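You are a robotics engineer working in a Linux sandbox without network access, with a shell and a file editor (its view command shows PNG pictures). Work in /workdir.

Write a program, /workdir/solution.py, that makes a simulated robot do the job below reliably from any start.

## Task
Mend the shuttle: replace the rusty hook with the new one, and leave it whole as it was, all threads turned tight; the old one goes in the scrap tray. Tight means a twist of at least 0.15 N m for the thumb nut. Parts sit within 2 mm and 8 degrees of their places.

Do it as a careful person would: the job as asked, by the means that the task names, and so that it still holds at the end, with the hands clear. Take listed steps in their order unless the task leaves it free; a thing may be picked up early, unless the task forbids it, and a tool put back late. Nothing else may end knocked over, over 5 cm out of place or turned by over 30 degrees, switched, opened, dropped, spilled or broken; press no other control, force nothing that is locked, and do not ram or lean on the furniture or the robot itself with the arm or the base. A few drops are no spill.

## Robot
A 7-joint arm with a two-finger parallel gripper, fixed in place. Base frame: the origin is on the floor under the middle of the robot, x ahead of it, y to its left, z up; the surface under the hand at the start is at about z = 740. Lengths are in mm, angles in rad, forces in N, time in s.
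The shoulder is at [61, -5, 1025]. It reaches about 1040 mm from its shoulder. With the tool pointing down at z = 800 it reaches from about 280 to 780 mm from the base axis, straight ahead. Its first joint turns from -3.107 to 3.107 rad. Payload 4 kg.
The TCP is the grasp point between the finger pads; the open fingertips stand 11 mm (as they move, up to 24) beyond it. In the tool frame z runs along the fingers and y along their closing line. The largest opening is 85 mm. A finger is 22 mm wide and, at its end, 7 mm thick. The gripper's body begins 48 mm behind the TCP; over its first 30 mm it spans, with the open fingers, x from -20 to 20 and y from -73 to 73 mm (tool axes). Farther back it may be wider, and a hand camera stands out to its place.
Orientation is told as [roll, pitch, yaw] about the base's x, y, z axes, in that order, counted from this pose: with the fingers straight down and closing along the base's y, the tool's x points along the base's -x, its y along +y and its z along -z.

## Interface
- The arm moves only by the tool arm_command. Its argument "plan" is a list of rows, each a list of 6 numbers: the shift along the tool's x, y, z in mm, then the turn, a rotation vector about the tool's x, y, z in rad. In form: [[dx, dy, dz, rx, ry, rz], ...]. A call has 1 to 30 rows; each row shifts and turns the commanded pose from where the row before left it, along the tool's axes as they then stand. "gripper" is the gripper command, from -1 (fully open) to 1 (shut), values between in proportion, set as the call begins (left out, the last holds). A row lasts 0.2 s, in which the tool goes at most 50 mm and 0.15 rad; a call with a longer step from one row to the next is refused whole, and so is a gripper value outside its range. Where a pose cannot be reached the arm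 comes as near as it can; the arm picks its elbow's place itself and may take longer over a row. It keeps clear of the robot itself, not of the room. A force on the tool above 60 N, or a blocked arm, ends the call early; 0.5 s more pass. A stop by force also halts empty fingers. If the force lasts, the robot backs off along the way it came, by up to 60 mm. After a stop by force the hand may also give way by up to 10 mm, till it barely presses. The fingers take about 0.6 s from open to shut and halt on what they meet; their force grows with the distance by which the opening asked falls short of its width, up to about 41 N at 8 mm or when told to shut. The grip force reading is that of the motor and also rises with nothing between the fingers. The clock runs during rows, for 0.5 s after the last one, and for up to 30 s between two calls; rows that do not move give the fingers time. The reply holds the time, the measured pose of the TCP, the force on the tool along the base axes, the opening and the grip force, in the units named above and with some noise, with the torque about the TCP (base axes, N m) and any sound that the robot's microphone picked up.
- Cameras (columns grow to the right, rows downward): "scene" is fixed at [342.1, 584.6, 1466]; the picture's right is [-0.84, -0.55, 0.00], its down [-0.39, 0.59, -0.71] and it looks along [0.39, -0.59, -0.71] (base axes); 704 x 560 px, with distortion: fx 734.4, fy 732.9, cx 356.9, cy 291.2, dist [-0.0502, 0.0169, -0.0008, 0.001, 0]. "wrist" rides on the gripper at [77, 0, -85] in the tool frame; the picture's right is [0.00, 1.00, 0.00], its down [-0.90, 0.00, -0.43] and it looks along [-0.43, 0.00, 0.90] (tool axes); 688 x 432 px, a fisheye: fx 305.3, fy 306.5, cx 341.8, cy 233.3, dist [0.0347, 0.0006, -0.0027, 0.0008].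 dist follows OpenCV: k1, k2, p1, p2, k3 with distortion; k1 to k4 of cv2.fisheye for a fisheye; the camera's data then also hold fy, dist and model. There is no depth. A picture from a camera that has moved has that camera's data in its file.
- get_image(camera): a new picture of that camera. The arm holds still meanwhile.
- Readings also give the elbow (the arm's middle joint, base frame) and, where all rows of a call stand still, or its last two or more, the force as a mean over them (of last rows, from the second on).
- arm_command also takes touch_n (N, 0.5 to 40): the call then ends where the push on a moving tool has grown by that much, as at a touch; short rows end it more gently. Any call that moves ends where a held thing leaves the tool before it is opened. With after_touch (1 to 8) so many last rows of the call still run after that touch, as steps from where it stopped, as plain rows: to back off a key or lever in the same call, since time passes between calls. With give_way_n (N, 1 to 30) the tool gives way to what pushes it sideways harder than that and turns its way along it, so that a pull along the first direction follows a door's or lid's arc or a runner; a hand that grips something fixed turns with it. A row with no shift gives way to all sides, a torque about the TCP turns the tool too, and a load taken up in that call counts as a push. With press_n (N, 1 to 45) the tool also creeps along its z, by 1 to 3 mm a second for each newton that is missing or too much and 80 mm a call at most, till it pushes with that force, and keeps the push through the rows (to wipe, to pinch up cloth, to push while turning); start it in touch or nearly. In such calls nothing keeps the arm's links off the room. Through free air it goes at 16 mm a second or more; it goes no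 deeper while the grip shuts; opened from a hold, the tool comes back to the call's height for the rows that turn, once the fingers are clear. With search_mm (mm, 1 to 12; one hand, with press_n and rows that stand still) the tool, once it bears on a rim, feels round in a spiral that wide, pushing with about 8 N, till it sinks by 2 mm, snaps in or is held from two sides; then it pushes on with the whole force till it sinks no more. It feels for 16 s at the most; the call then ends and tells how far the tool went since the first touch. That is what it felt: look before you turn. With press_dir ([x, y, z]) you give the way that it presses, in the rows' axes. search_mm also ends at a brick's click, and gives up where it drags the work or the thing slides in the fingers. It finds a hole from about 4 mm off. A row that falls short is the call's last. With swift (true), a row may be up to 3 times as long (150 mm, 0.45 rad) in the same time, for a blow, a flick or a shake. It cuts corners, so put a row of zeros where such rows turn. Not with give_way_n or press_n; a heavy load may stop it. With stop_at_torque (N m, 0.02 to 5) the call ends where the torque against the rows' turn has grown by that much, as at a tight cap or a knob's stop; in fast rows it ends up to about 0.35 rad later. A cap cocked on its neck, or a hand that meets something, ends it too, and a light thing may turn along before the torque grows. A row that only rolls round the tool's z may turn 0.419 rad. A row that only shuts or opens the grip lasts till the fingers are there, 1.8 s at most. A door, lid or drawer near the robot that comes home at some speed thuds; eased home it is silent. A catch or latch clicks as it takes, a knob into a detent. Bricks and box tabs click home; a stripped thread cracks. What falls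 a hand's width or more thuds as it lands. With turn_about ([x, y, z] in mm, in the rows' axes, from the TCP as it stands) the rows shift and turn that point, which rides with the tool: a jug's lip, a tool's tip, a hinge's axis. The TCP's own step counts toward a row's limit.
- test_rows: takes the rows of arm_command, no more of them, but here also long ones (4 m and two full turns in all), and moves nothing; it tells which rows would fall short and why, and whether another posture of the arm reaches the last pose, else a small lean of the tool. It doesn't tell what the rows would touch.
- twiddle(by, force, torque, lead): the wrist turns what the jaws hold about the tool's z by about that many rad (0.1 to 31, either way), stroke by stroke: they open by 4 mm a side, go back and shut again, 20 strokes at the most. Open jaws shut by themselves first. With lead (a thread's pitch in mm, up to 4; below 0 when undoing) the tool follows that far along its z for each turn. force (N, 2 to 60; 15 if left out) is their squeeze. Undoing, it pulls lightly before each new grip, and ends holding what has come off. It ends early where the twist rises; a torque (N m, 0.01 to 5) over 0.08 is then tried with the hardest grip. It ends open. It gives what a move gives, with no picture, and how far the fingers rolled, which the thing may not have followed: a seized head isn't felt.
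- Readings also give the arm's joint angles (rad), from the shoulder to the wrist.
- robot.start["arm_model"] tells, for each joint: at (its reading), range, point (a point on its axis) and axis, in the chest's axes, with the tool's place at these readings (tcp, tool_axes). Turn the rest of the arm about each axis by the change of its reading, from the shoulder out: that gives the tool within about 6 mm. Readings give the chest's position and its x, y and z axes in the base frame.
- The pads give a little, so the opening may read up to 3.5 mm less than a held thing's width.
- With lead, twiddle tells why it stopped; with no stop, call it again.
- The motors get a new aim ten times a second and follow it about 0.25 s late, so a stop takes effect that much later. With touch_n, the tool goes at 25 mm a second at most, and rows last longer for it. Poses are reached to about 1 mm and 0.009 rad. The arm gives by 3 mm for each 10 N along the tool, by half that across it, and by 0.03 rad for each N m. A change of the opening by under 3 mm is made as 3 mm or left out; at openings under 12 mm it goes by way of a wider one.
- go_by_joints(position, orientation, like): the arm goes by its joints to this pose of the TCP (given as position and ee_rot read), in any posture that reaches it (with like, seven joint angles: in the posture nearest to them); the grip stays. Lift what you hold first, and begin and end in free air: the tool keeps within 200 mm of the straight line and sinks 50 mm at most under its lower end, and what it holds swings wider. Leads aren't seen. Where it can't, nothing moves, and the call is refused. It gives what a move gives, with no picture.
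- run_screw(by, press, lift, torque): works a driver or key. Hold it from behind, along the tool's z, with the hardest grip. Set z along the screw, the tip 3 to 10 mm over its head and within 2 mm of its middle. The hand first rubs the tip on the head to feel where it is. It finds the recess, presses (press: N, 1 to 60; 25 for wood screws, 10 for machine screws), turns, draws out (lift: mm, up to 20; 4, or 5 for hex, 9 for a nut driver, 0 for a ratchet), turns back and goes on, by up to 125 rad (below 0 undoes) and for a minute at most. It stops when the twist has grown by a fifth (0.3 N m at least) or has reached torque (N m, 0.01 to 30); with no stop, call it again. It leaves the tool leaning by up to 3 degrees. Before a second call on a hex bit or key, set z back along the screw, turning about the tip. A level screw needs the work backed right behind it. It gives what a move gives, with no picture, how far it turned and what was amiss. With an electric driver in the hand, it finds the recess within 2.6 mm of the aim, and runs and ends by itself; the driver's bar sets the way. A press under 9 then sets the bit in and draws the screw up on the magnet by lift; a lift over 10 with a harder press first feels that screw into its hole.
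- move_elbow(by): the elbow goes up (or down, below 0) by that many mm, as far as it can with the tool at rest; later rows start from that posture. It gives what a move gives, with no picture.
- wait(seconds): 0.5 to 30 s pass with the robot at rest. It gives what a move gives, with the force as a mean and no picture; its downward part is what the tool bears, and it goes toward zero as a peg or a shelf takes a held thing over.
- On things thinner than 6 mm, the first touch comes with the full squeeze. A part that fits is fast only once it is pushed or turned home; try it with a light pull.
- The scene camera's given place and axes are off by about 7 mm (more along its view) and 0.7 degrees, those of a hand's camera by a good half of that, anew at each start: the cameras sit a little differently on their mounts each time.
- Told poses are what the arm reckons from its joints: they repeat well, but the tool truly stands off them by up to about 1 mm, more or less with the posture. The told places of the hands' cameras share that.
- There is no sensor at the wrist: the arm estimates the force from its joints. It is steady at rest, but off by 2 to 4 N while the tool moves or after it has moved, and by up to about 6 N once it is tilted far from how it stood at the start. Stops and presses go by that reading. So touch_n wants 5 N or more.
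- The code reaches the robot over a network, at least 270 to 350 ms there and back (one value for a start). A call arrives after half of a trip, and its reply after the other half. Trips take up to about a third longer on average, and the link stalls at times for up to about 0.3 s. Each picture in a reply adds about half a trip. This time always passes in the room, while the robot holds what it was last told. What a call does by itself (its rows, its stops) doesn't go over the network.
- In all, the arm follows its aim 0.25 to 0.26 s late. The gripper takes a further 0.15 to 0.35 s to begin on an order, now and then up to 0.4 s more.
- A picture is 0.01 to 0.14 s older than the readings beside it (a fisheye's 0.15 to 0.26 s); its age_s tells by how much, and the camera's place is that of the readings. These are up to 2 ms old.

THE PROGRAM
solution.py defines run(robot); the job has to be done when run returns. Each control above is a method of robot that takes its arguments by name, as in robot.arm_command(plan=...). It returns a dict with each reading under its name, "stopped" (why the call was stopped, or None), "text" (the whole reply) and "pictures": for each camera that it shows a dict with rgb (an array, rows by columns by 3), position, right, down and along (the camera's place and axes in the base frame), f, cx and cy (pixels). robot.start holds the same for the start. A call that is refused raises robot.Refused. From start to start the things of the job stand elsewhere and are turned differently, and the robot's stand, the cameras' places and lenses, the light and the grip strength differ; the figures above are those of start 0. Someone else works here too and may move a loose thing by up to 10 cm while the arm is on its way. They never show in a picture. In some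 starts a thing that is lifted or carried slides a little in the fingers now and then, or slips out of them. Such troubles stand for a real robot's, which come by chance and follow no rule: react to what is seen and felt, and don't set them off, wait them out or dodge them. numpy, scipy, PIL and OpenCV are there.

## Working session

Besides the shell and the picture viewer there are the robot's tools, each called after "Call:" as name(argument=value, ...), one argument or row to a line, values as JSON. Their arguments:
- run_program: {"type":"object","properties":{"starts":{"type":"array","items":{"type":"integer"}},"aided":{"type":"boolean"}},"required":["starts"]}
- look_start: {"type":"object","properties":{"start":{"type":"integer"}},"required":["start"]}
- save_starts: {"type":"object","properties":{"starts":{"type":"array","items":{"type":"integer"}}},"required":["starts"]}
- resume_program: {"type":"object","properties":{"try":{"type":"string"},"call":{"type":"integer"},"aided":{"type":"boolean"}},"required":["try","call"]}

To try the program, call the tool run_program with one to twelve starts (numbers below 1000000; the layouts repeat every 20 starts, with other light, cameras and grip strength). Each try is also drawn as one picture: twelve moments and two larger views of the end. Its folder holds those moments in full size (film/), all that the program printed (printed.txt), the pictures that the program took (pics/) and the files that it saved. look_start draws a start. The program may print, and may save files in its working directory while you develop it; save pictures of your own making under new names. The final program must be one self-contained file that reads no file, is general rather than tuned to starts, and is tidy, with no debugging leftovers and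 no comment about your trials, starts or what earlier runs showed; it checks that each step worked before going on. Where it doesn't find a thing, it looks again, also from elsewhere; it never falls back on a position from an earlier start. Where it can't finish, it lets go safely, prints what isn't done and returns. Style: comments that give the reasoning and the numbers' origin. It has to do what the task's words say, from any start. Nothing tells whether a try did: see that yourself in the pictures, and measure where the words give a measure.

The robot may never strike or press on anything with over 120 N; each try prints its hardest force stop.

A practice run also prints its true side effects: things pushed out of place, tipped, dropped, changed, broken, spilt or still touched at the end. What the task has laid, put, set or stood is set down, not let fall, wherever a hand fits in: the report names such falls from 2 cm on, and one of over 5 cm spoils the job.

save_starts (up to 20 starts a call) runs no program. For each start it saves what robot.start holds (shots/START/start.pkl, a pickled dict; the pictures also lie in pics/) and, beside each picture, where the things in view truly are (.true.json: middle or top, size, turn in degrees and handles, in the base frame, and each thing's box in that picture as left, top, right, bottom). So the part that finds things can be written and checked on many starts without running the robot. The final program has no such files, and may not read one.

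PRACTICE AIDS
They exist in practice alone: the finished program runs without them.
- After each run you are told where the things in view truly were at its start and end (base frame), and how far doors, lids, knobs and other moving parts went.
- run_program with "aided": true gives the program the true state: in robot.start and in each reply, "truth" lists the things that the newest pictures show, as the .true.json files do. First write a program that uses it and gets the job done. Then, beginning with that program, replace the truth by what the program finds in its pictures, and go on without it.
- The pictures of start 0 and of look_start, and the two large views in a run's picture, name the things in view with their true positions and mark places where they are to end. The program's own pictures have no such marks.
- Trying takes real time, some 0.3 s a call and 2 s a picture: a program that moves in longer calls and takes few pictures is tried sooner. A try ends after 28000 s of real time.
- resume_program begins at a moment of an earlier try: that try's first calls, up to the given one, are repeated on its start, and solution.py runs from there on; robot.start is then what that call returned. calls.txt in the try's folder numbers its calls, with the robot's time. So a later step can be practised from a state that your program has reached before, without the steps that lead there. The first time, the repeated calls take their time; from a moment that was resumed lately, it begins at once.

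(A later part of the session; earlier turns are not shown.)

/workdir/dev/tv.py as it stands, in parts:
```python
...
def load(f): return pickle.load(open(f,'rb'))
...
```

Call:
resume_program(
  try="036_start120",
  call=379,
)

```text
start 120: the program ran to its end; ended at 868 s after 2 calls; force stops 0; side effects: none; picture: runs/037_start120/film.png
truly, at the start (base frame, mm): new hook middle [704.0, -95.0, 770.0], turned -90.0 degrees; race cover middle [708.0, 55.0, 792.0], turned -90.0 degrees; bobbin holder middle [715.0, 55.0, 793.0], turned -90.0 degrees; thumb nut middle [708.0, 105.0, 797.0], turned -90.0 degrees; thumb nut middle [708.0, 5.0, 797.0], turned -90.0 degrees; rusty hook middle [712.0, 55.0, 788.0], turned -90.0 degrees; scrap top [710.0, 280.0, 757.0], turned -90.0 degrees
truly, at the end (base frame, mm): new hook middle [713.0, 55.0, 788.0], turned -90.0 degrees; shuttle bobbin middle [709.0, 55.0, 791.0], turned -90.0 degrees; race cover middle [709.0, 55.0, 792.0], turned -90.0 degrees; bobbin holder middle [711.0, 174.0, 761.0], turned -90.0 degrees; thumb nut middle [708.0, 105.0, 797.0], turned 76.0 degrees; thumb nut middle [651.0, -56.0, 760.0], turned -145.0 degrees; rusty hook middle [704.0, 275.0, 766.0], turned -90.0 degrees; scrap top [711.0, 280.0, 757.0], turned -90.0 degrees; shuttle race middle [708.0, 55.0, 776.0], turned -90.0 degrees; shuttle repair board middle [770.0, 55.0, 750.0], turned -90.0 degrees; scrap tray middle [711.0, 280.0, 764.0], turned -90.0 degrees; shuttle leaflet middle [1041.0, 49.0, 873.0], turned -90.0 degrees
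t: 856.6
position: [708.8, 104.9, 816.9]
ee_rot: [0.002, -0.003, -2.533]
contact_force: [-0.3, -1.3, -0.4]
mean force: [-0.2, -1.23, -0.45]
torque: [0.2, 0.06, 0.04]
opening: 35.7
grip_force: 0.0
joint angles: [-0.087, 1.152, -0.756, 0.867, 0.705, 1.326, 0.126]
elbow: [440.8, -40.9, 1200.0]
chest position: [-0.2, -0.1, 1024.6]
chest axes: [[1.0, 0.0, 0.0], [0.0, 1.0, 0.0], [0.0, 0.0, 1.0]]
fingers rolled: 2.286
strokes: 3
stopped: the twist at the wrist rose to the torque asked for
t: 868.1
position: [708.8, 104.9, 816.9]
ee_rot: [0.002, -0.003, -2.574]
contact_force: [0.5, -1.1, 0.5]
mean force: [0.51, -1.05, 0.35]
torque: [0.1, 0.1, 0.12]
opening: 35.7
grip_force: 0.1
joint angles: [-0.084, 1.148, -0.738, 0.867, 0.688, 1.321, 0.093]
elbow: [440.0, -39.1, 1200.9]
chest position: [-0.2, -0.1, 1024.6]
chest axes: [[1.0, 0.0, 0.0], [0.0, 1.0, 0.0], [0.0, 0.0, 1.0]]
fingers rolled: 0.0
strokes: 2
stopped: the twist at the wrist rose to the torque asked for
```

```bash
cd /workdir && cp dev/final_v27.py solution.py && cmp solution.py runs/036_start120/solution.py && echo restored
```

```text
restored
```

```bash
cd /workdir && python3 - <<'E'
from PIL import Image, ImageDraw
d='runs/036_start120/pics'
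ids=['119','122','131','135','138','329','334','336','339','345','347','357','366','368','377','382']
W,H=516,324
im=Image.new('RGB',(W*4,H*4))
for k,i in enumerate(ids):
    p=Image.open(f'{d}/{i}_wrist.png').convert('RGB').resize((W,H))
    ImageDraw.Draw(p).text((5,5),i,fill=(255,255,0))
    im.paste(p,(k%4*W,k//4*H))
im.save('dev/m120.png')
E
```

```text
(no output)
```

View /workdir/dev/m120.png

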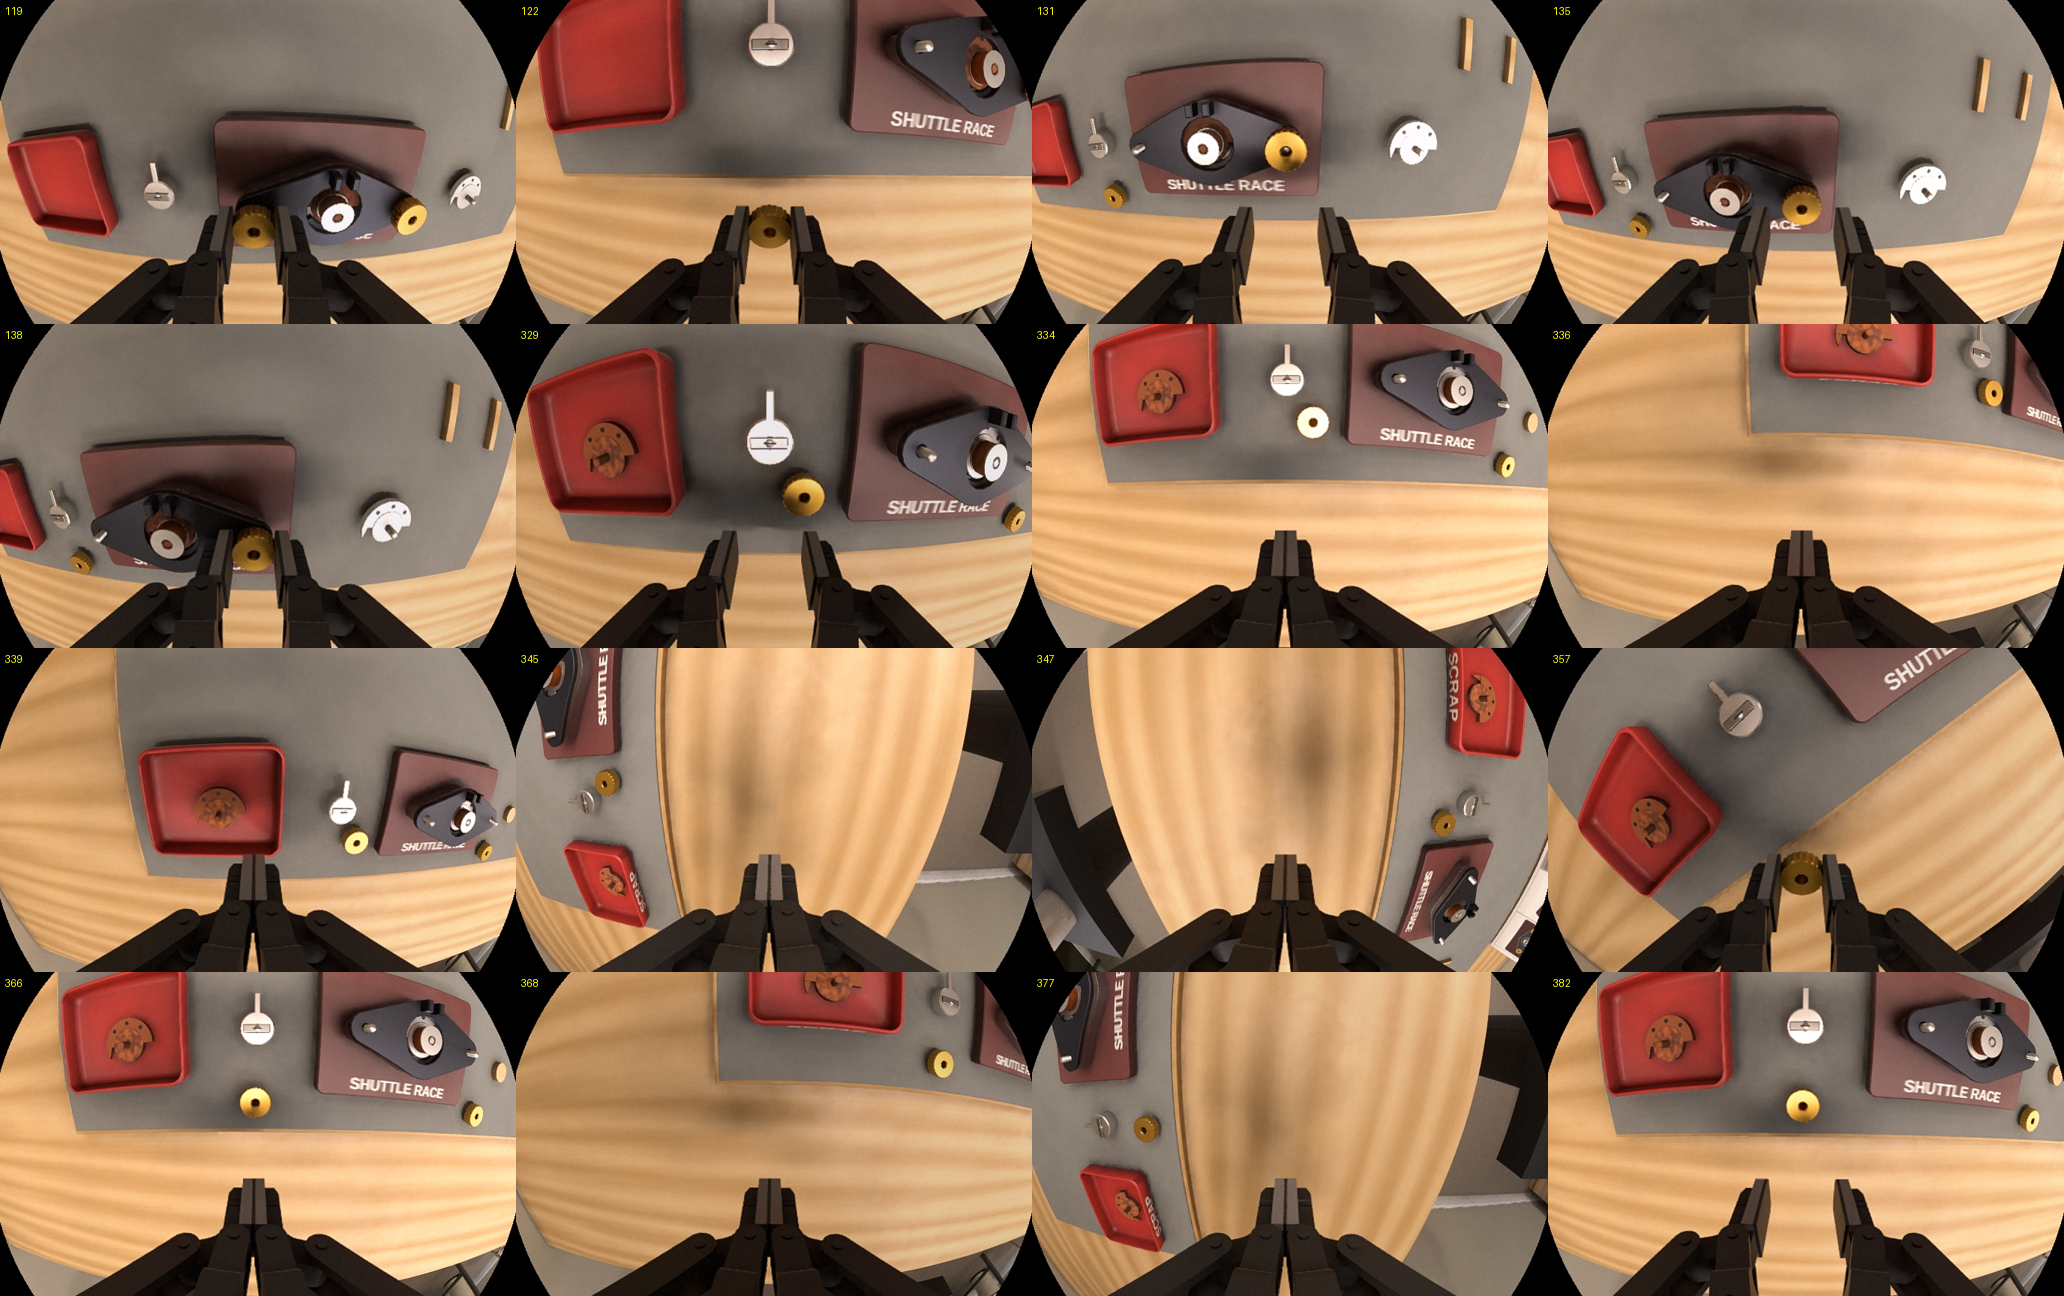

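View /workdir/runs/036_start123/film.png

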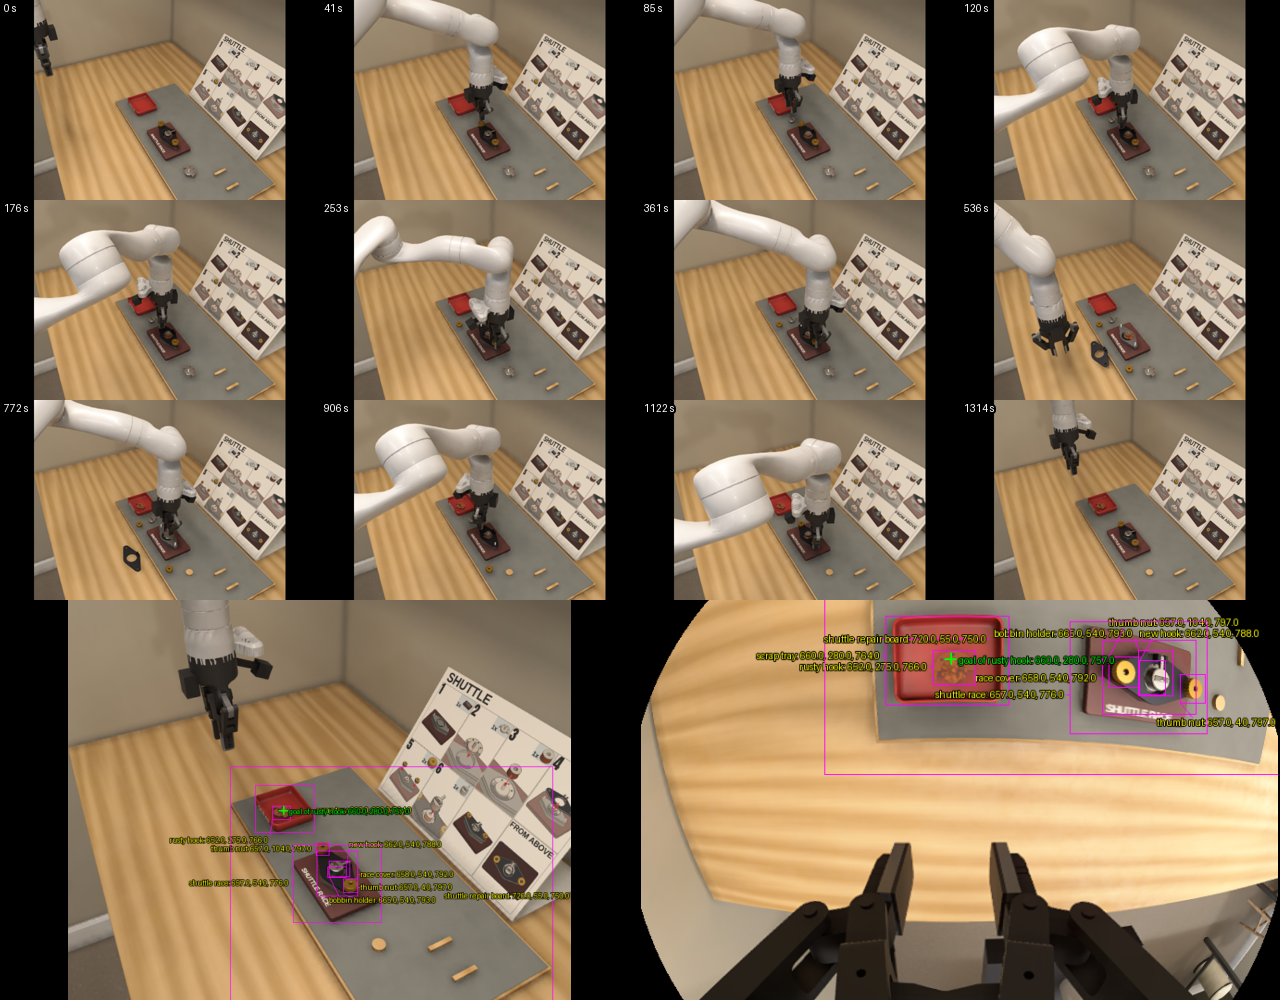

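View /workdir/runs/036_start116/film.png

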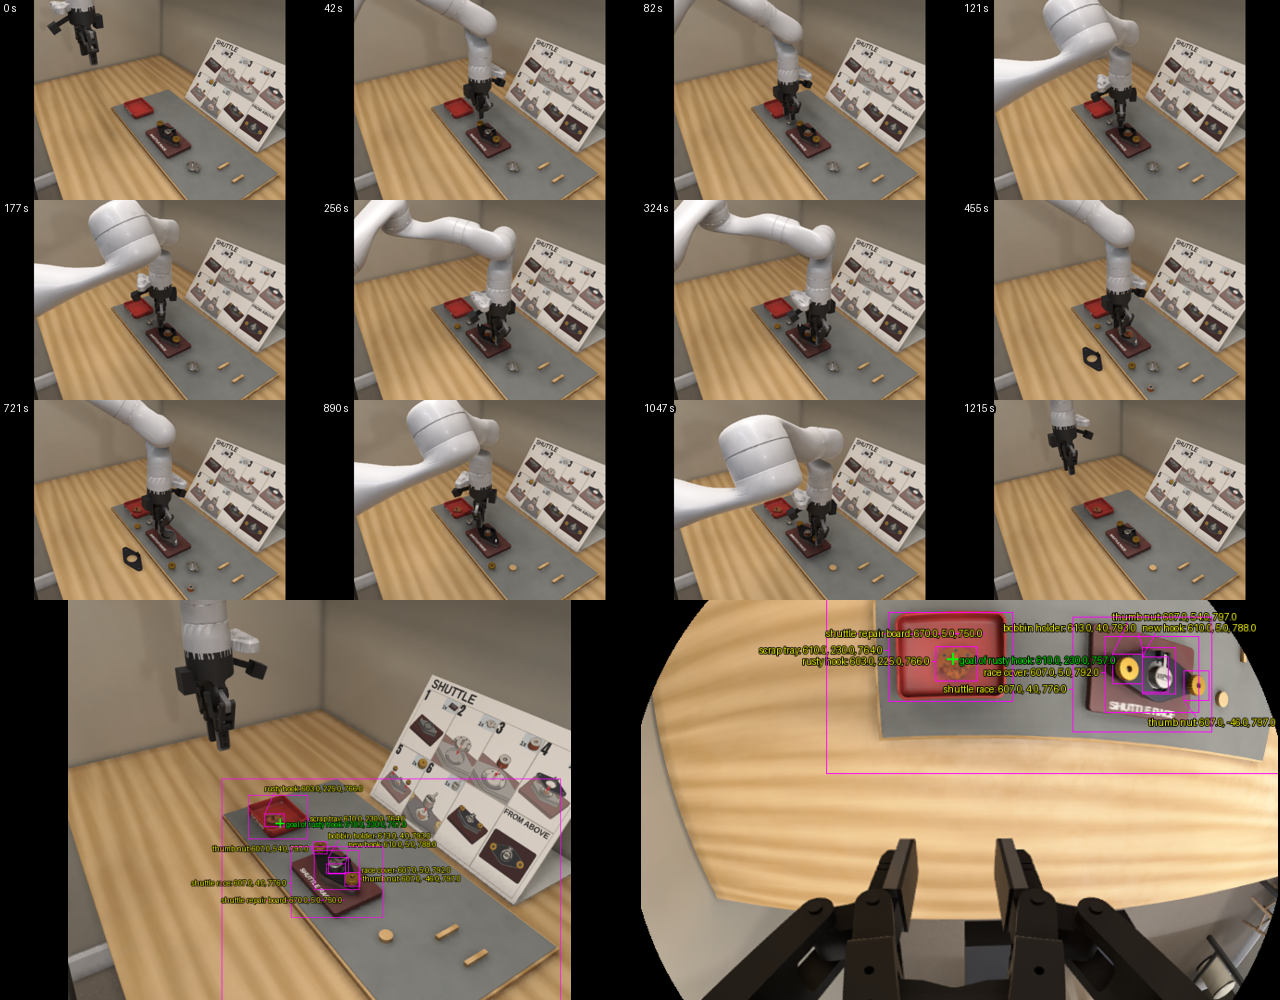

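```bash
cd /workdir && cat dev/src/d_arm.py && cat > solution.py <<'E'
def run(robot):
    print(robot.start["text"])
E
```

```text
# ---------------------------------------------------------------- the arm

STILL = [0.0] * 6
TOUCH = 6.0                                 # the force reading is off by up to 4 N in motion
SHOULDER, WRIST = np.array([60.0, 0.0, 1025.0]), np.array([0.0, 0.0, 318.0])
ARM_LENGTH = 727.0                          # shoulder to wrist is 735 with the elbow straight
FOLDED = 300.0                              # and 245 with the elbow at its other stop


def reaches(hand):
    return FOLDED < norm(carried(hand, WRIST) - SHOULDER) < ARM_LENGTH


class Arm:
    """Moves to absolute poses.

    Rows count from the commanded pose, which is not told. It is kept here as aim, and is drawn
    toward the measured pose after each free move, since a stop leaves it somewhat uncertain.
    """

    def __init__(self, robot):
        self.robot = robot
        self.camera = Camera(robot.start)
        self.reading = robot.start
        self.aim, self.free_moves = self.pose, 0

    @property
    def pose(self):
        return hand_pose(self.reading)

    @property
    def opening(self):
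        return self.reading["opening"]

    @property
    def wrist_angle(self):
        return self.reading["joint angles"][6]

    def control(self, name, **arguments):
        """Call a control that leads the hand by itself; gives why it stopped."""
        self.reading = getattr(self.robot, name)(**arguments)
        self.aim, self.free_moves = self.pose, 0
        return self.reading["stopped"]

    def unfold(self, place):
        """Go by the joints to the unturned pose, elbow up and wrist in mid range."""
        bearing = float(np.arctan2(place[1], place[0] - SHOULDER[0]))
        self.control("go_by_joints", position=[float(v) for v in place], orientation=[0, 0, np.pi],
                     like=[bearing, 0.6, 0, 1.3, 0, 1.25, -bearing])
        self.aim, self.free_moves = frame(*place), 3

    def follow(self, poses, rest=0, **options):
        """Make one row of each pose; gives why the arm stopped short, or None."""
        rows = []
        for start, end in zip([self.aim, *poses], poses):
            step = inv(start) @ end
            turn = Rotation.from_matrix(step[:3, :3]).as_rotvec()
            rows.append([*map(float, place_of(step) * TO_TOOL), *map(float, turn * TO_TOOL)])
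        rows += [STILL] * rest
        for first in range(0, len(rows), 30):
            self.reading = self.robot.arm_command(plan=rows[first:first + 30], **options)
            short = self.reading["stopped"] or ("out of reach" in self.reading["text"] and "out of reach")
            if short:
                self.aim, self.free_moves = self.pose, 0
                return short
        self.aim = poses[-1]
        return None

    def path(self, goals, step):
        """Poses along straight lines, within a row's limit of 0.15 rad."""
        poses = []
        for start, end in zip([self.aim, *goals], goals):
            turn = Rotation.from_matrix(start[:3, :3].T @ end[:3, :3]).magnitude()
            count = int(max(norm(place_of(end - start)) / step, turn / 0.14)) + 1
            poses += [between(start, end, (i + 1) / count) for i in range(count)]
        return poses

    def roll(self, angle, rise=0.0):
        """Turn about the fingers' own axis, which may be done by 0.419 rad a row."""
        shares = np.linspace(0, 1, int(abs(angle) / 0.4) + 2)[1:]
        short = self.follow([self.aim @ frame(z=share * rise, yaw=share * angle) for share in shares])
        if short:
            raise Trouble(f"the wrist did not turn ({short})")

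    def is_barred(self, goal):
        """Whether the short way round to a pose leads past the end of the wrist's last joint."""
        return abs(self.wrist_angle + wrap(yaw_of(goal) - yaw_of(self.aim))) > 3.0

    def move(self, *goals, step=35.0):
        """Go through free air."""
        if self.is_barred(goals[-1]):
            self.roll(-self.wrist_angle)
        short = self.follow(self.path(goals, step), rest=2)
        if short:
            raise Trouble(f"the arm did not get there ({short})")
        # The hand rests up to 1 mm off its aim; more than that means the aim is not what it seemed.
        self.free_moves = 1 if norm(place_of(self.aim - self.pose)) > 2 else self.free_moves + 1
        self.aim = between(self.aim, self.pose, 1 / min(self.free_moves, 6))

    def feel(self, goal, step=1.5):
        """Go on till the hand touches something; gives how far it stands above the goal then."""
        self.follow(self.path([goal], step), touch_n=TOUCH)
        return self.pose[2, 3] - goal[2, 3]

    def grip(self, opening):
        command = float(np.clip(1 - 2 * opening / 85, -1, 1))
        self.reading = self.robot.arm_command(plan=[STILL], gripper=command)

    def view(self):
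        picture = self.robot.get_image(camera="wrist")["pictures"]["wrist"]
        return View(self.camera, picture, self.reading["position"], self.opening)
```

Call:
resume_program(
  try="036_start120",
  call=287,
)

```text
start 120: the program ran to its end; ended at 609 s after 0 calls; force stops 0; side effects: none; picture: runs/038_start120/film.png
truly, at the start (base frame, mm): new hook middle [704.0, -95.0, 770.0], turned -90.0 degrees; race cover middle [708.0, 55.0, 792.0], turned -90.0 degrees; bobbin holder middle [715.0, 55.0, 793.0], turned -90.0 degrees; thumb nut middle [708.0, 105.0, 797.0], turned -90.0 degrees; thumb nut middle [708.0, 5.0, 797.0], turned -90.0 degrees; rusty hook middle [712.0, 55.0, 788.0], turned -90.0 degrees; scrap top [710.0, 280.0, 757.0], turned -90.0 degrees
truly, at the end (base frame, mm): new hook middle [712.0, 55.0, 788.0], turned -90.0 degrees; shuttle bobbin middle [709.0, 55.0, 791.0], turned -90.0 degrees; race cover middle [708.0, 55.0, 792.0], turned -90.0 degrees; bobbin holder middle [711.0, 174.0, 761.0], turned -90.0 degrees; thumb nut middle [674.0, 156.0, 760.0], turned -147.0 degrees; thumb nut middle [651.0, -56.0, 760.0], turned -145.0 degrees; rusty hook middle [704.0, 275.0, 766.0], turned -90.0 degrees; scrap top [711.0, 280.0, 757.0], turned -90.0 degrees; scrap tray middle [711.0, 280.0, 764.0], turned -90.0 degrees; shuttle race middle [708.0, 55.0, 776.0], turned -90.0 degrees; shuttle repair board middle [770.0, 55.0, 750.0], turned -90.0 degrees; shuttle leaflet middle [1041.0, 49.0, 873.0], turned -90.0 degrees
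t: 608.4
position: [650.8, 173.9, 840.9]
ee_rot: [0.002, -0.002, 3.138]
contact_force: [-0.2, -2.3, -0.1]
mean force: [-0.17, -2.21, -0.1]
torque: [0.31, 0.13, 0.04]
opening: 36.3
grip_force: 0.0
joint angles: [0.534, 0.949, 0.562, 1.114, -0.482, 1.204, 0.0]
elbow: [359.1, 170.0, 1266.9]
joints allow a turn about the tool's z of: [3.316, -3.665]
chest position: [-0.2, -0.1, 1024.6]
chest axes: [[1.0, 0.0, 0.0], [0.0, 1.0, 0.0], [0.0, 0.0, 1.0]]
```

```bash
cd /workdir && cp dev/final_v27.py solution.py && cmp solution.py runs/036_start120/solution.py && echo restored
```

```text
restored
```

```bash
cd /workdir && python3 - <<'E'
import json,os
d='runs/036_start120/pics'
fs=sorted(f for f in os.listdir(d) if f.endswith('wrist.json'))[1:]
gets=[l.split() for l in open('runs/036_start120/calls.txt') if 'get_image' in l]
print(len(fs),len(gets))
for f,g in zip(fs,gets):
    if 270<int(g[0])<345:
        j=json.load(open(f'{d}/{f}'))
        print(f,g[:2],j['position'],j.get('age_s'))
E
cat dev/src/c_vision.py; ls dev
```

```text
96 96
314_wrist.json ['271', '583.8'] [809.0, 55.9, 918.7] 0.177
321_wrist.json ['277', '594.7'] [750.2, 55.0, 925.5] 0.187
323_wrist.json ['279', '596.8'] [750.3, 54.2, 925.0] 0.201
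326_wrist.json ['282', '600.9'] [692.9, 174.6, 925.6] 0.197
329_wrist.json ['285', '605.5'] [727.8, 174.2, 884.0] 0.179
334_wrist.json ['290', '612.2'] [692.9, 174.7, 937.4] 0.193
336_wrist.json ['292', '615.0'] [653.2, 319.8, 937.5] 0.171
339_wrist.json ['294', '617.8'] [773.1, 246.9, 937.1] 0.172
341_wrist.json ['296', '620.5'] [773.4, 103.2, 937.4] 0.194
343_wrist.json ['298', '623.3'] [653.7, 29.6, 937.4] 0.185
345_wrist.json ['300', '627.3'] [529.7, 103.0, 937.9] 0.197
347_wrist.json ['302', '633.5'] [528.7, 246.6, 937.7] 0.191
357_wrist.json ['311', '659.5'] [680.1, 151.0, 894.5] 0.175
366_wrist.json ['320', '675.0'] [693.2, 176.1, 937.3] 0.183
368_wrist.json ['322', '677.8'] [652.0, 320.5, 936.5] 0.171
370_wrist.json ['324', '680.7'] [772.3, 247.2, 936.6] 0.196
372_wrist.json ['326', '683.5'] [773.3, 103.2, 937.5] 0.178
374_wrist.json ['328', '686.2'] [652.7, 30.0, 937.3] 0.179
377_wrist.json ['330', '690.3'] [529.1, 102.9, 937.3] 0.191
379_wrist.json ['332', '696.4'] [529.4, 247.5, 936.7] 0.171
382_wrist.json ['335', '703.9'] [693.0, 176.0, 924.6] 0.195
385_wrist.json ['338', '708.6'] [727.9, 175.4, 884.3] 0.181
388_wrist.json ['341', '713.4'] [727.9, 175.1, 863.9] 0.174
391_wrist.json ['344', '719.3'] [786.7, 105.0, 913.2] 0.184
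# ---------------------------------------------------------------- seeing

class Camera:
    """The hand camera's told mounting, and what has been learnt about its error."""

    def __init__(self, reading):
        self.mount = inv(hand_pose(reading)) @ self.told(reading["pictures"]["wrist"])
        self.error = np.zeros(7)    # shift and turn in the hand frame, share of the focal length

    @staticmethod
    def told(picture):
        pose = np.eye(4)
        pose[:3] = np.array([picture[key] for key in ("right", "down", "along", "position")]).T
        return pose

    def true_mount(self):
        mount = frame(0, 0, 0, *self.error[3:6]) @ self.mount
        mount[:3, 3] = place_of(self.mount) + self.error[:3]
        return mount


class View:
    """One picture of the hand camera."""

    def __init__(self, camera, picture, position, opening):
        self.camera, self.picture = camera, picture
        # The picture's own place is up to 1 mm off the arm's readings, which the moves go by.
        self.hand = camera.told(picture) @ inv(camera.mount)
        self.hand[:3, 3] = position
        rgb = picture["rgb"].astype(np.float32)
        # The root evens out the grain, so that one threshold serves on black and on white.
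        self.image = cv2.GaussianBlur(16 * np.sqrt(rgb + 8), (0, 0), 0.7)
        self.clear = self.unhidden(opening)

    def eye(self):
        return self.hand @ self.camera.true_mount()

    def project(self, points):
        eye, lens = self.eye(), self.picture
        ray = (points - eye[:3, 3]) @ eye[:3, :3]
        aside = np.hypot(ray[..., 0], ray[..., 1]) + 1e-9
        angle = np.arctan2(aside, ray[..., 2])
        bent = angle * np.polyval([*lens["dist"][::-1], 1], angle ** 2)
        scale = bent * (1 + self.camera.error[6]) / aside
        return np.stack([lens["cx"] + lens["f"] * scale * ray[..., 0],
                         lens["cy"] + lens["fy"] * scale * ray[..., 1]], -1)

    def unhidden(self, opening):
        """1 where the picture shows the room: inside the lens's circle and off the fingers."""
        lens = self.picture
        clear = np.zeros(self.image.shape[:2], np.uint8)
        cv2.circle(clear, (int(lens["cx"]), int(lens["cy"])), int(1.08 * lens["f"]), 1, -1)
        clear[:4] = clear[-4:] = clear[:, :4] = clear[:, -4:] = 0
        gap, tip = opening / 2, -tip_length(opening)
        pad = [(0, 2), (7.5, 2), (12.5, 13), (12.5, 45), (0, 45)]
        links = [(0, 38), (30, 43), (58, 90), (-0.6 * gap, 90)]
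        for side in (1, -1):
            for outline in (pad, links):
                corners = [(x, side * (gap + y), tip + z) for x in (12, -12) for y, z in outline]
                pixels = self.project(carried(self.hand, np.array(corners)))
                cv2.fillConvexPoly(clear, cv2.convexHull(np.int32(np.round(pixels))), 0)
        return clear.astype(np.float32)

    @staticmethod
    def sample(image, pixels):
        return cv2.remap(image, pixels.astype(np.float32), None, cv2.INTER_CUBIC)

    def shows(self, points):
        return self.sample(self.clear, self.project(points)[None])[0] > 0.9

    def colour(self, points):
        """The median colour at these points."""
        return np.median(self.sample(self.picture["rgb"], self.project(points)[None])[0], axis=0)

    def trace(self, edges, pose, reach):
        """Look across each edge point for the picture's edge, up to reach pixels away.

        Gives where it is, the direction looked in, how clear it is (0 to 1) and how far off.
        Metal can be lighter or darker than its ground, so only the change of colour counts.
        """
        points = carried(pose, edges[:, :3])
        pixels = self.project(points)
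        along = self.project(carried(pose, edges[:, :3] + 0.2 * edges[:, 3:])) - pixels
        across = along[:, ::-1] * [1, -1] / norm(along, axis=1, keepdims=True)
        steps = np.arange(-reach - 1, reach + 1.01, 0.25)
        profile = self.sample(self.image, pixels[:, None] + steps[:, None] * across[:, None])
        slope = norm(profile[:, 4:] - profile[:, :-4], axis=2)
        before, here, after, steps = slope[:, :-2], slope[:, 1:-1], slope[:, 2:], steps[3:-3]
        merit = here * (here >= before) * (here > after) * np.exp(-0.85 * (steps / reach) ** 2)
        best = np.arange(len(edges)), merit.argmax(axis=1)
        bend = before[best] - 2 * here[best] + after[best] - 1e-9
        off = steps[best[1]] + 0.25 * np.clip(0.5 * (before[best] - after[best]) / bend, -0.5, 0.5)
        found = pixels + off[:, None] * across
        ends = self.sample(self.image, found[:, None] + [[-0.5], [0.5]] * across[:, None, ::-1] * [1, -1])
        aslant = norm(ends[:, 1] - ends[:, 0], axis=1) / (here[best] + 1e-9)
        # Grain alone gives slopes of up to 4, and an edge that runs another way is another's.
        weight = np.clip((here[best] - 4) / 6, 0, 1) * np.clip(2 - 3 * aslant, 0, 1)
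        return found, across, weight * (merit[best] > 0) * self.shows(points), off

    def match(self, shape, pose):
        """The share of a shape that lies on the picture's edges; low if one feature is missing."""
        _, _, weight, off = self.trace(shape.edges, pose, 2.5)
        hits, shown = weight * np.exp(-0.5 * off ** 2), self.shows(carried(pose, shape.edges[:, :3]))
        cuts = np.cumsum([len(edges) for edges in shape.features])[:-1]
        shares = [hit.sum() / seen.sum() for hit, seen in zip(np.split(hits, cuts), np.split(shown, cuts))
                  if seen.mean() > 0.3]
        return min(hits.sum() / max(shown.sum(), 0.45 * len(shown)), 1.6 * min(shares, default=0))

    def slopes(self, middle, half, cell):
        """Colour slopes along x and y, and what is unhidden, on a level grid round a point."""
        line_of_cells = np.arange(-half, half + 1) * cell
        x, y = np.meshgrid(line_of_cells, line_of_cells, indexing="ij")
        pixels = self.project(np.stack([x, y, 0 * x], -1) + middle)
        flat = self.sample(self.image, pixels)
        clear = cv2.erode(self.sample(self.clear, pixels), np.ones((3, 3))) > 0.9
        return cv2.Sobel(flat, -1, 0, 1) / 8, cv2.Sobel(flat, -1, 1, 0) / 8, clear

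    def toward(self, point):
        """The direction from a point to the camera."""
        sight = place_of(self.eye()) - point
        return sight / norm(sight)

    def faces(self, shape, pose):
        """Whether a shape would be in the picture, and not too nearly edge on."""
        return (shape.side * pose[:3, 2] @ self.toward(place_of(pose)) > 0.3
                and self.shows(carried(pose, shape.edges[:, :3])).mean() > 0.7)

    def guesses(self, shape, middle, within, turns, count):
        """The likeliest poses of a shape whose face is level with middle, by its edges' directions."""
        points, ways = shape.edges[:, :3] - [0, 0, shape.face], shape.edges[:, 3:]
        sight = self.toward(middle)
        flatten = np.c_[np.eye(2), -sight[:2] / sight[2]]
        casts = [flatten @ turn[:3, :3] for turn in turns]
        size = max(abs(points @ cast.T).max() for cast in casts)
        cell = max(0.7, size / 45, (self.eye()[2, 3] - middle[2]) / 260)    # about a pixel
        rim, half = int(size / cell) + 1, int(within / cell)
        dx, dy, clear = self.slopes(middle, half + rim, cell)
        # Doubled angles make an edge's two senses alike; strong and faint edges count the same.
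        field = np.dstack([(dy * dy - dx * dx).sum(2), -2 * (dx * dy).sum(2)])
        field *= (clear / ((dx * dx + dy * dy).sum(2) + 25))[..., None]
        best, best_turn = np.zeros((2, 2 * half + 1, 2 * half + 1), np.float32)
        for index, cast in enumerate(casts):
            cells = np.int32(np.round(points @ cast.T / cell)) + rim
            doubled = 2 * np.arctan2(ways @ cast[1], ways @ cast[0])
            stamp = np.zeros((2 * rim + 1, 2 * rim + 1, 2), np.float32)
            stamp[cells[:, 0], cells[:, 1]] = np.c_[np.cos(doubled), np.sin(doubled)]
            score = cv2.matchTemplate(field, stamp, cv2.TM_CCORR) / len(points)
            best_turn[score > best] = index
            np.maximum(best, score, out=best)
        for _ in range(count):
            i, j = np.unravel_index(best.argmax(), best.shape)
            if best[i, j] < 0.2:
                return
            place = middle + [(i - half) * cell, (j - half) * cell, 0]
            yield frame(*place) @ turns[int(best_turn[i, j])] @ frame(z=-shape.face)
            cv2.circle(best, (int(j), int(i)), 8, 0, -1)


def solve(misfit, numbers, slack, scale):
    """Gauss-Newton steps that play down misfits beyond scale and keep each number near its slack."""
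    steps = np.diag(slack)[np.flatnonzero(slack)]
    for _ in range(3):
        errors = misfit(numbers)
        slopes = np.array([misfit(numbers + 1e-3 * step) - errors for step in steps]) / 1e-3
        weighted = slopes / (1 + (errors / scale) ** 2)
        strayed = steps @ numbers / (steps ** 2).sum(1)
        shares = np.linalg.solve(weighted @ slopes.T + np.eye(len(steps)), weighted @ errors + strayed)
        numbers = numbers - shares @ steps
    return numbers


def settle(views, edges, pose_from, slack, reaches, numbers=None):
    """Find the numbers for which the edges, at pose_from(numbers), lie on those in the views."""
    def misfit(numbers):
        points = carried(pose_from(numbers), edges[:, :3])
        return np.concatenate([weight * ((view.project(points) - found) * across).sum(1)
                               for view, (found, across, weight, _) in zip(views, traces)])

    numbers = np.zeros(len(slack)) if numbers is None else numbers
    for reach in reaches:
        pose = pose_from(numbers)
        traces = [view.trace(edges, pose, reach) for view in views]
        numbers = solve(misfit, numbers, slack, max(0.4, reach / 4))
    return pose_from(numbers)


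def fit(views, shape, pose, rise=0.0, tilt=0.0, reaches=(5, 3, 2, 1.5)):
    """Refine a pose. Its height and tilt are free by about rise and tilt."""
    slack = [5, 5, rise, 0 if shape.round else 0.2, tilt, tilt]
    return settle(views, shape.edges, lambda change: pose @ frame(*change), slack, reaches)


def sightings(view, views, shape, middle):
    """Poses of any attitude that one view suggests for a shape, and how well all views agree."""
    for rough in view.guesses(shape, middle, 100, shape.turns(view.toward(middle)), 4):
        # How a tilted face looks depends on the line of sight, so its turn is sought anew.
        face = carried(rough, [0, 0, shape.face])
        sight = view.toward(face)
        for guess in view.guesses(shape, face, 4, shape.turns(sight), 1):
            guess = fit([view], shape, guess, rise=0.5, tilt=0.1)
            facing = [other for other in views if other.faces(shape, guess)]
            if len(facing) < 2:
                continue
            # One view leaves the distance open; the others settle it.
            pose = max((frame(*sight * depth) @ guess for depth in range(-36, 37, 2)),
                       key=lambda pose: sum(other.match(shape, pose) for other in facing
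                                            if other is not view))
            pose = fit(facing, shape, pose, rise=3, tilt=0.2, reaches=(5, 4, 3, 2, 1.5))
            match = sum(other.match(shape, pose) for other in facing) / (len(facing) + 0.7)
            if shape.lying is None:
                yield match, pose
            elif tilt_of(pose) < 0.12:      # that shape holds only on level ground
                yield match, pose @ shape.lying


def see_race(view, near, within, turn=90):
    """The whole race's pose, either way round, in a view whose camera may be some 10 mm off."""
    turns = [frame(yaw=yaw_of(near) + yaw) for yaw in np.radians(range(-turn, turn, 3))]
    poses = [fit([view], WHOLE_RACE, guess, rise=10, reaches=(10, 7, 5, 3, 2))
             for rise in (-14, -7, 0, 7, 14)
             for guess in view.guesses(RACE, place_of(near) + [0, 0, RACE.face + rise], within, turns, 3)]
    best = max(poses, key=lambda pose: view.match(WHOLE_RACE, pose), default=None)
    return best if poses and view.match(WHOLE_RACE, best) > 0.25 else None


def calibrate(camera, views, poses):
    """Fit the camera's error and the race's pose to views from all round, each with its own pose.

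    With the hand upright the camera's height cannot be told from the race's; it stays as it is.
    """
    def pose_from(numbers):
        camera.error = numbers[4:]
        return poses[0] @ frame(*numbers[:4])

    def misfit(numbers):
        points = carried(pose_from(numbers), marks)
        return np.concatenate([view.project(points) - seen for view, seen in zip(views, pixels)]).ravel()

    marks = WHOLE_RACE.edges[::8, :3]
    pixels = [view.project(carried(pose, marks)) for view, pose in zip(views, poses)]
    slack = [20, 20, 20, 0.1, 10, 10, 0, 0.02, 0.02, 0.02, 0.01]
    rough = solve(misfit, np.zeros(len(slack)), slack, 20)
    return settle(views, WHOLE_RACE.edges, pose_from, slack, (8, 6, 4, 3, 2, 1.5, 1.5), rough)


ba.py
ba1.py
base.py
cal011.pk
cases.py
final_v26.py
final_v27.py
fix1.npy
harness.py
lg.sh
m120.png
make.py
mont.py
src
src_v20
src_v22
src_v24
src_v26
src_v27
stats.py
t1.py
t10.py
t11.py
t12.py
t13.py
t14.py
t15.py
t16.py
t17.py
t18.py
t19.py
t2.py
t20.py
t21.py
t22.py
t3.py
t4.py
t5.py
t6.py
t7.py
t8.py
t9.py
tv.py
vis0.py
x1.py
x2.py
x3.py
x4.py
```

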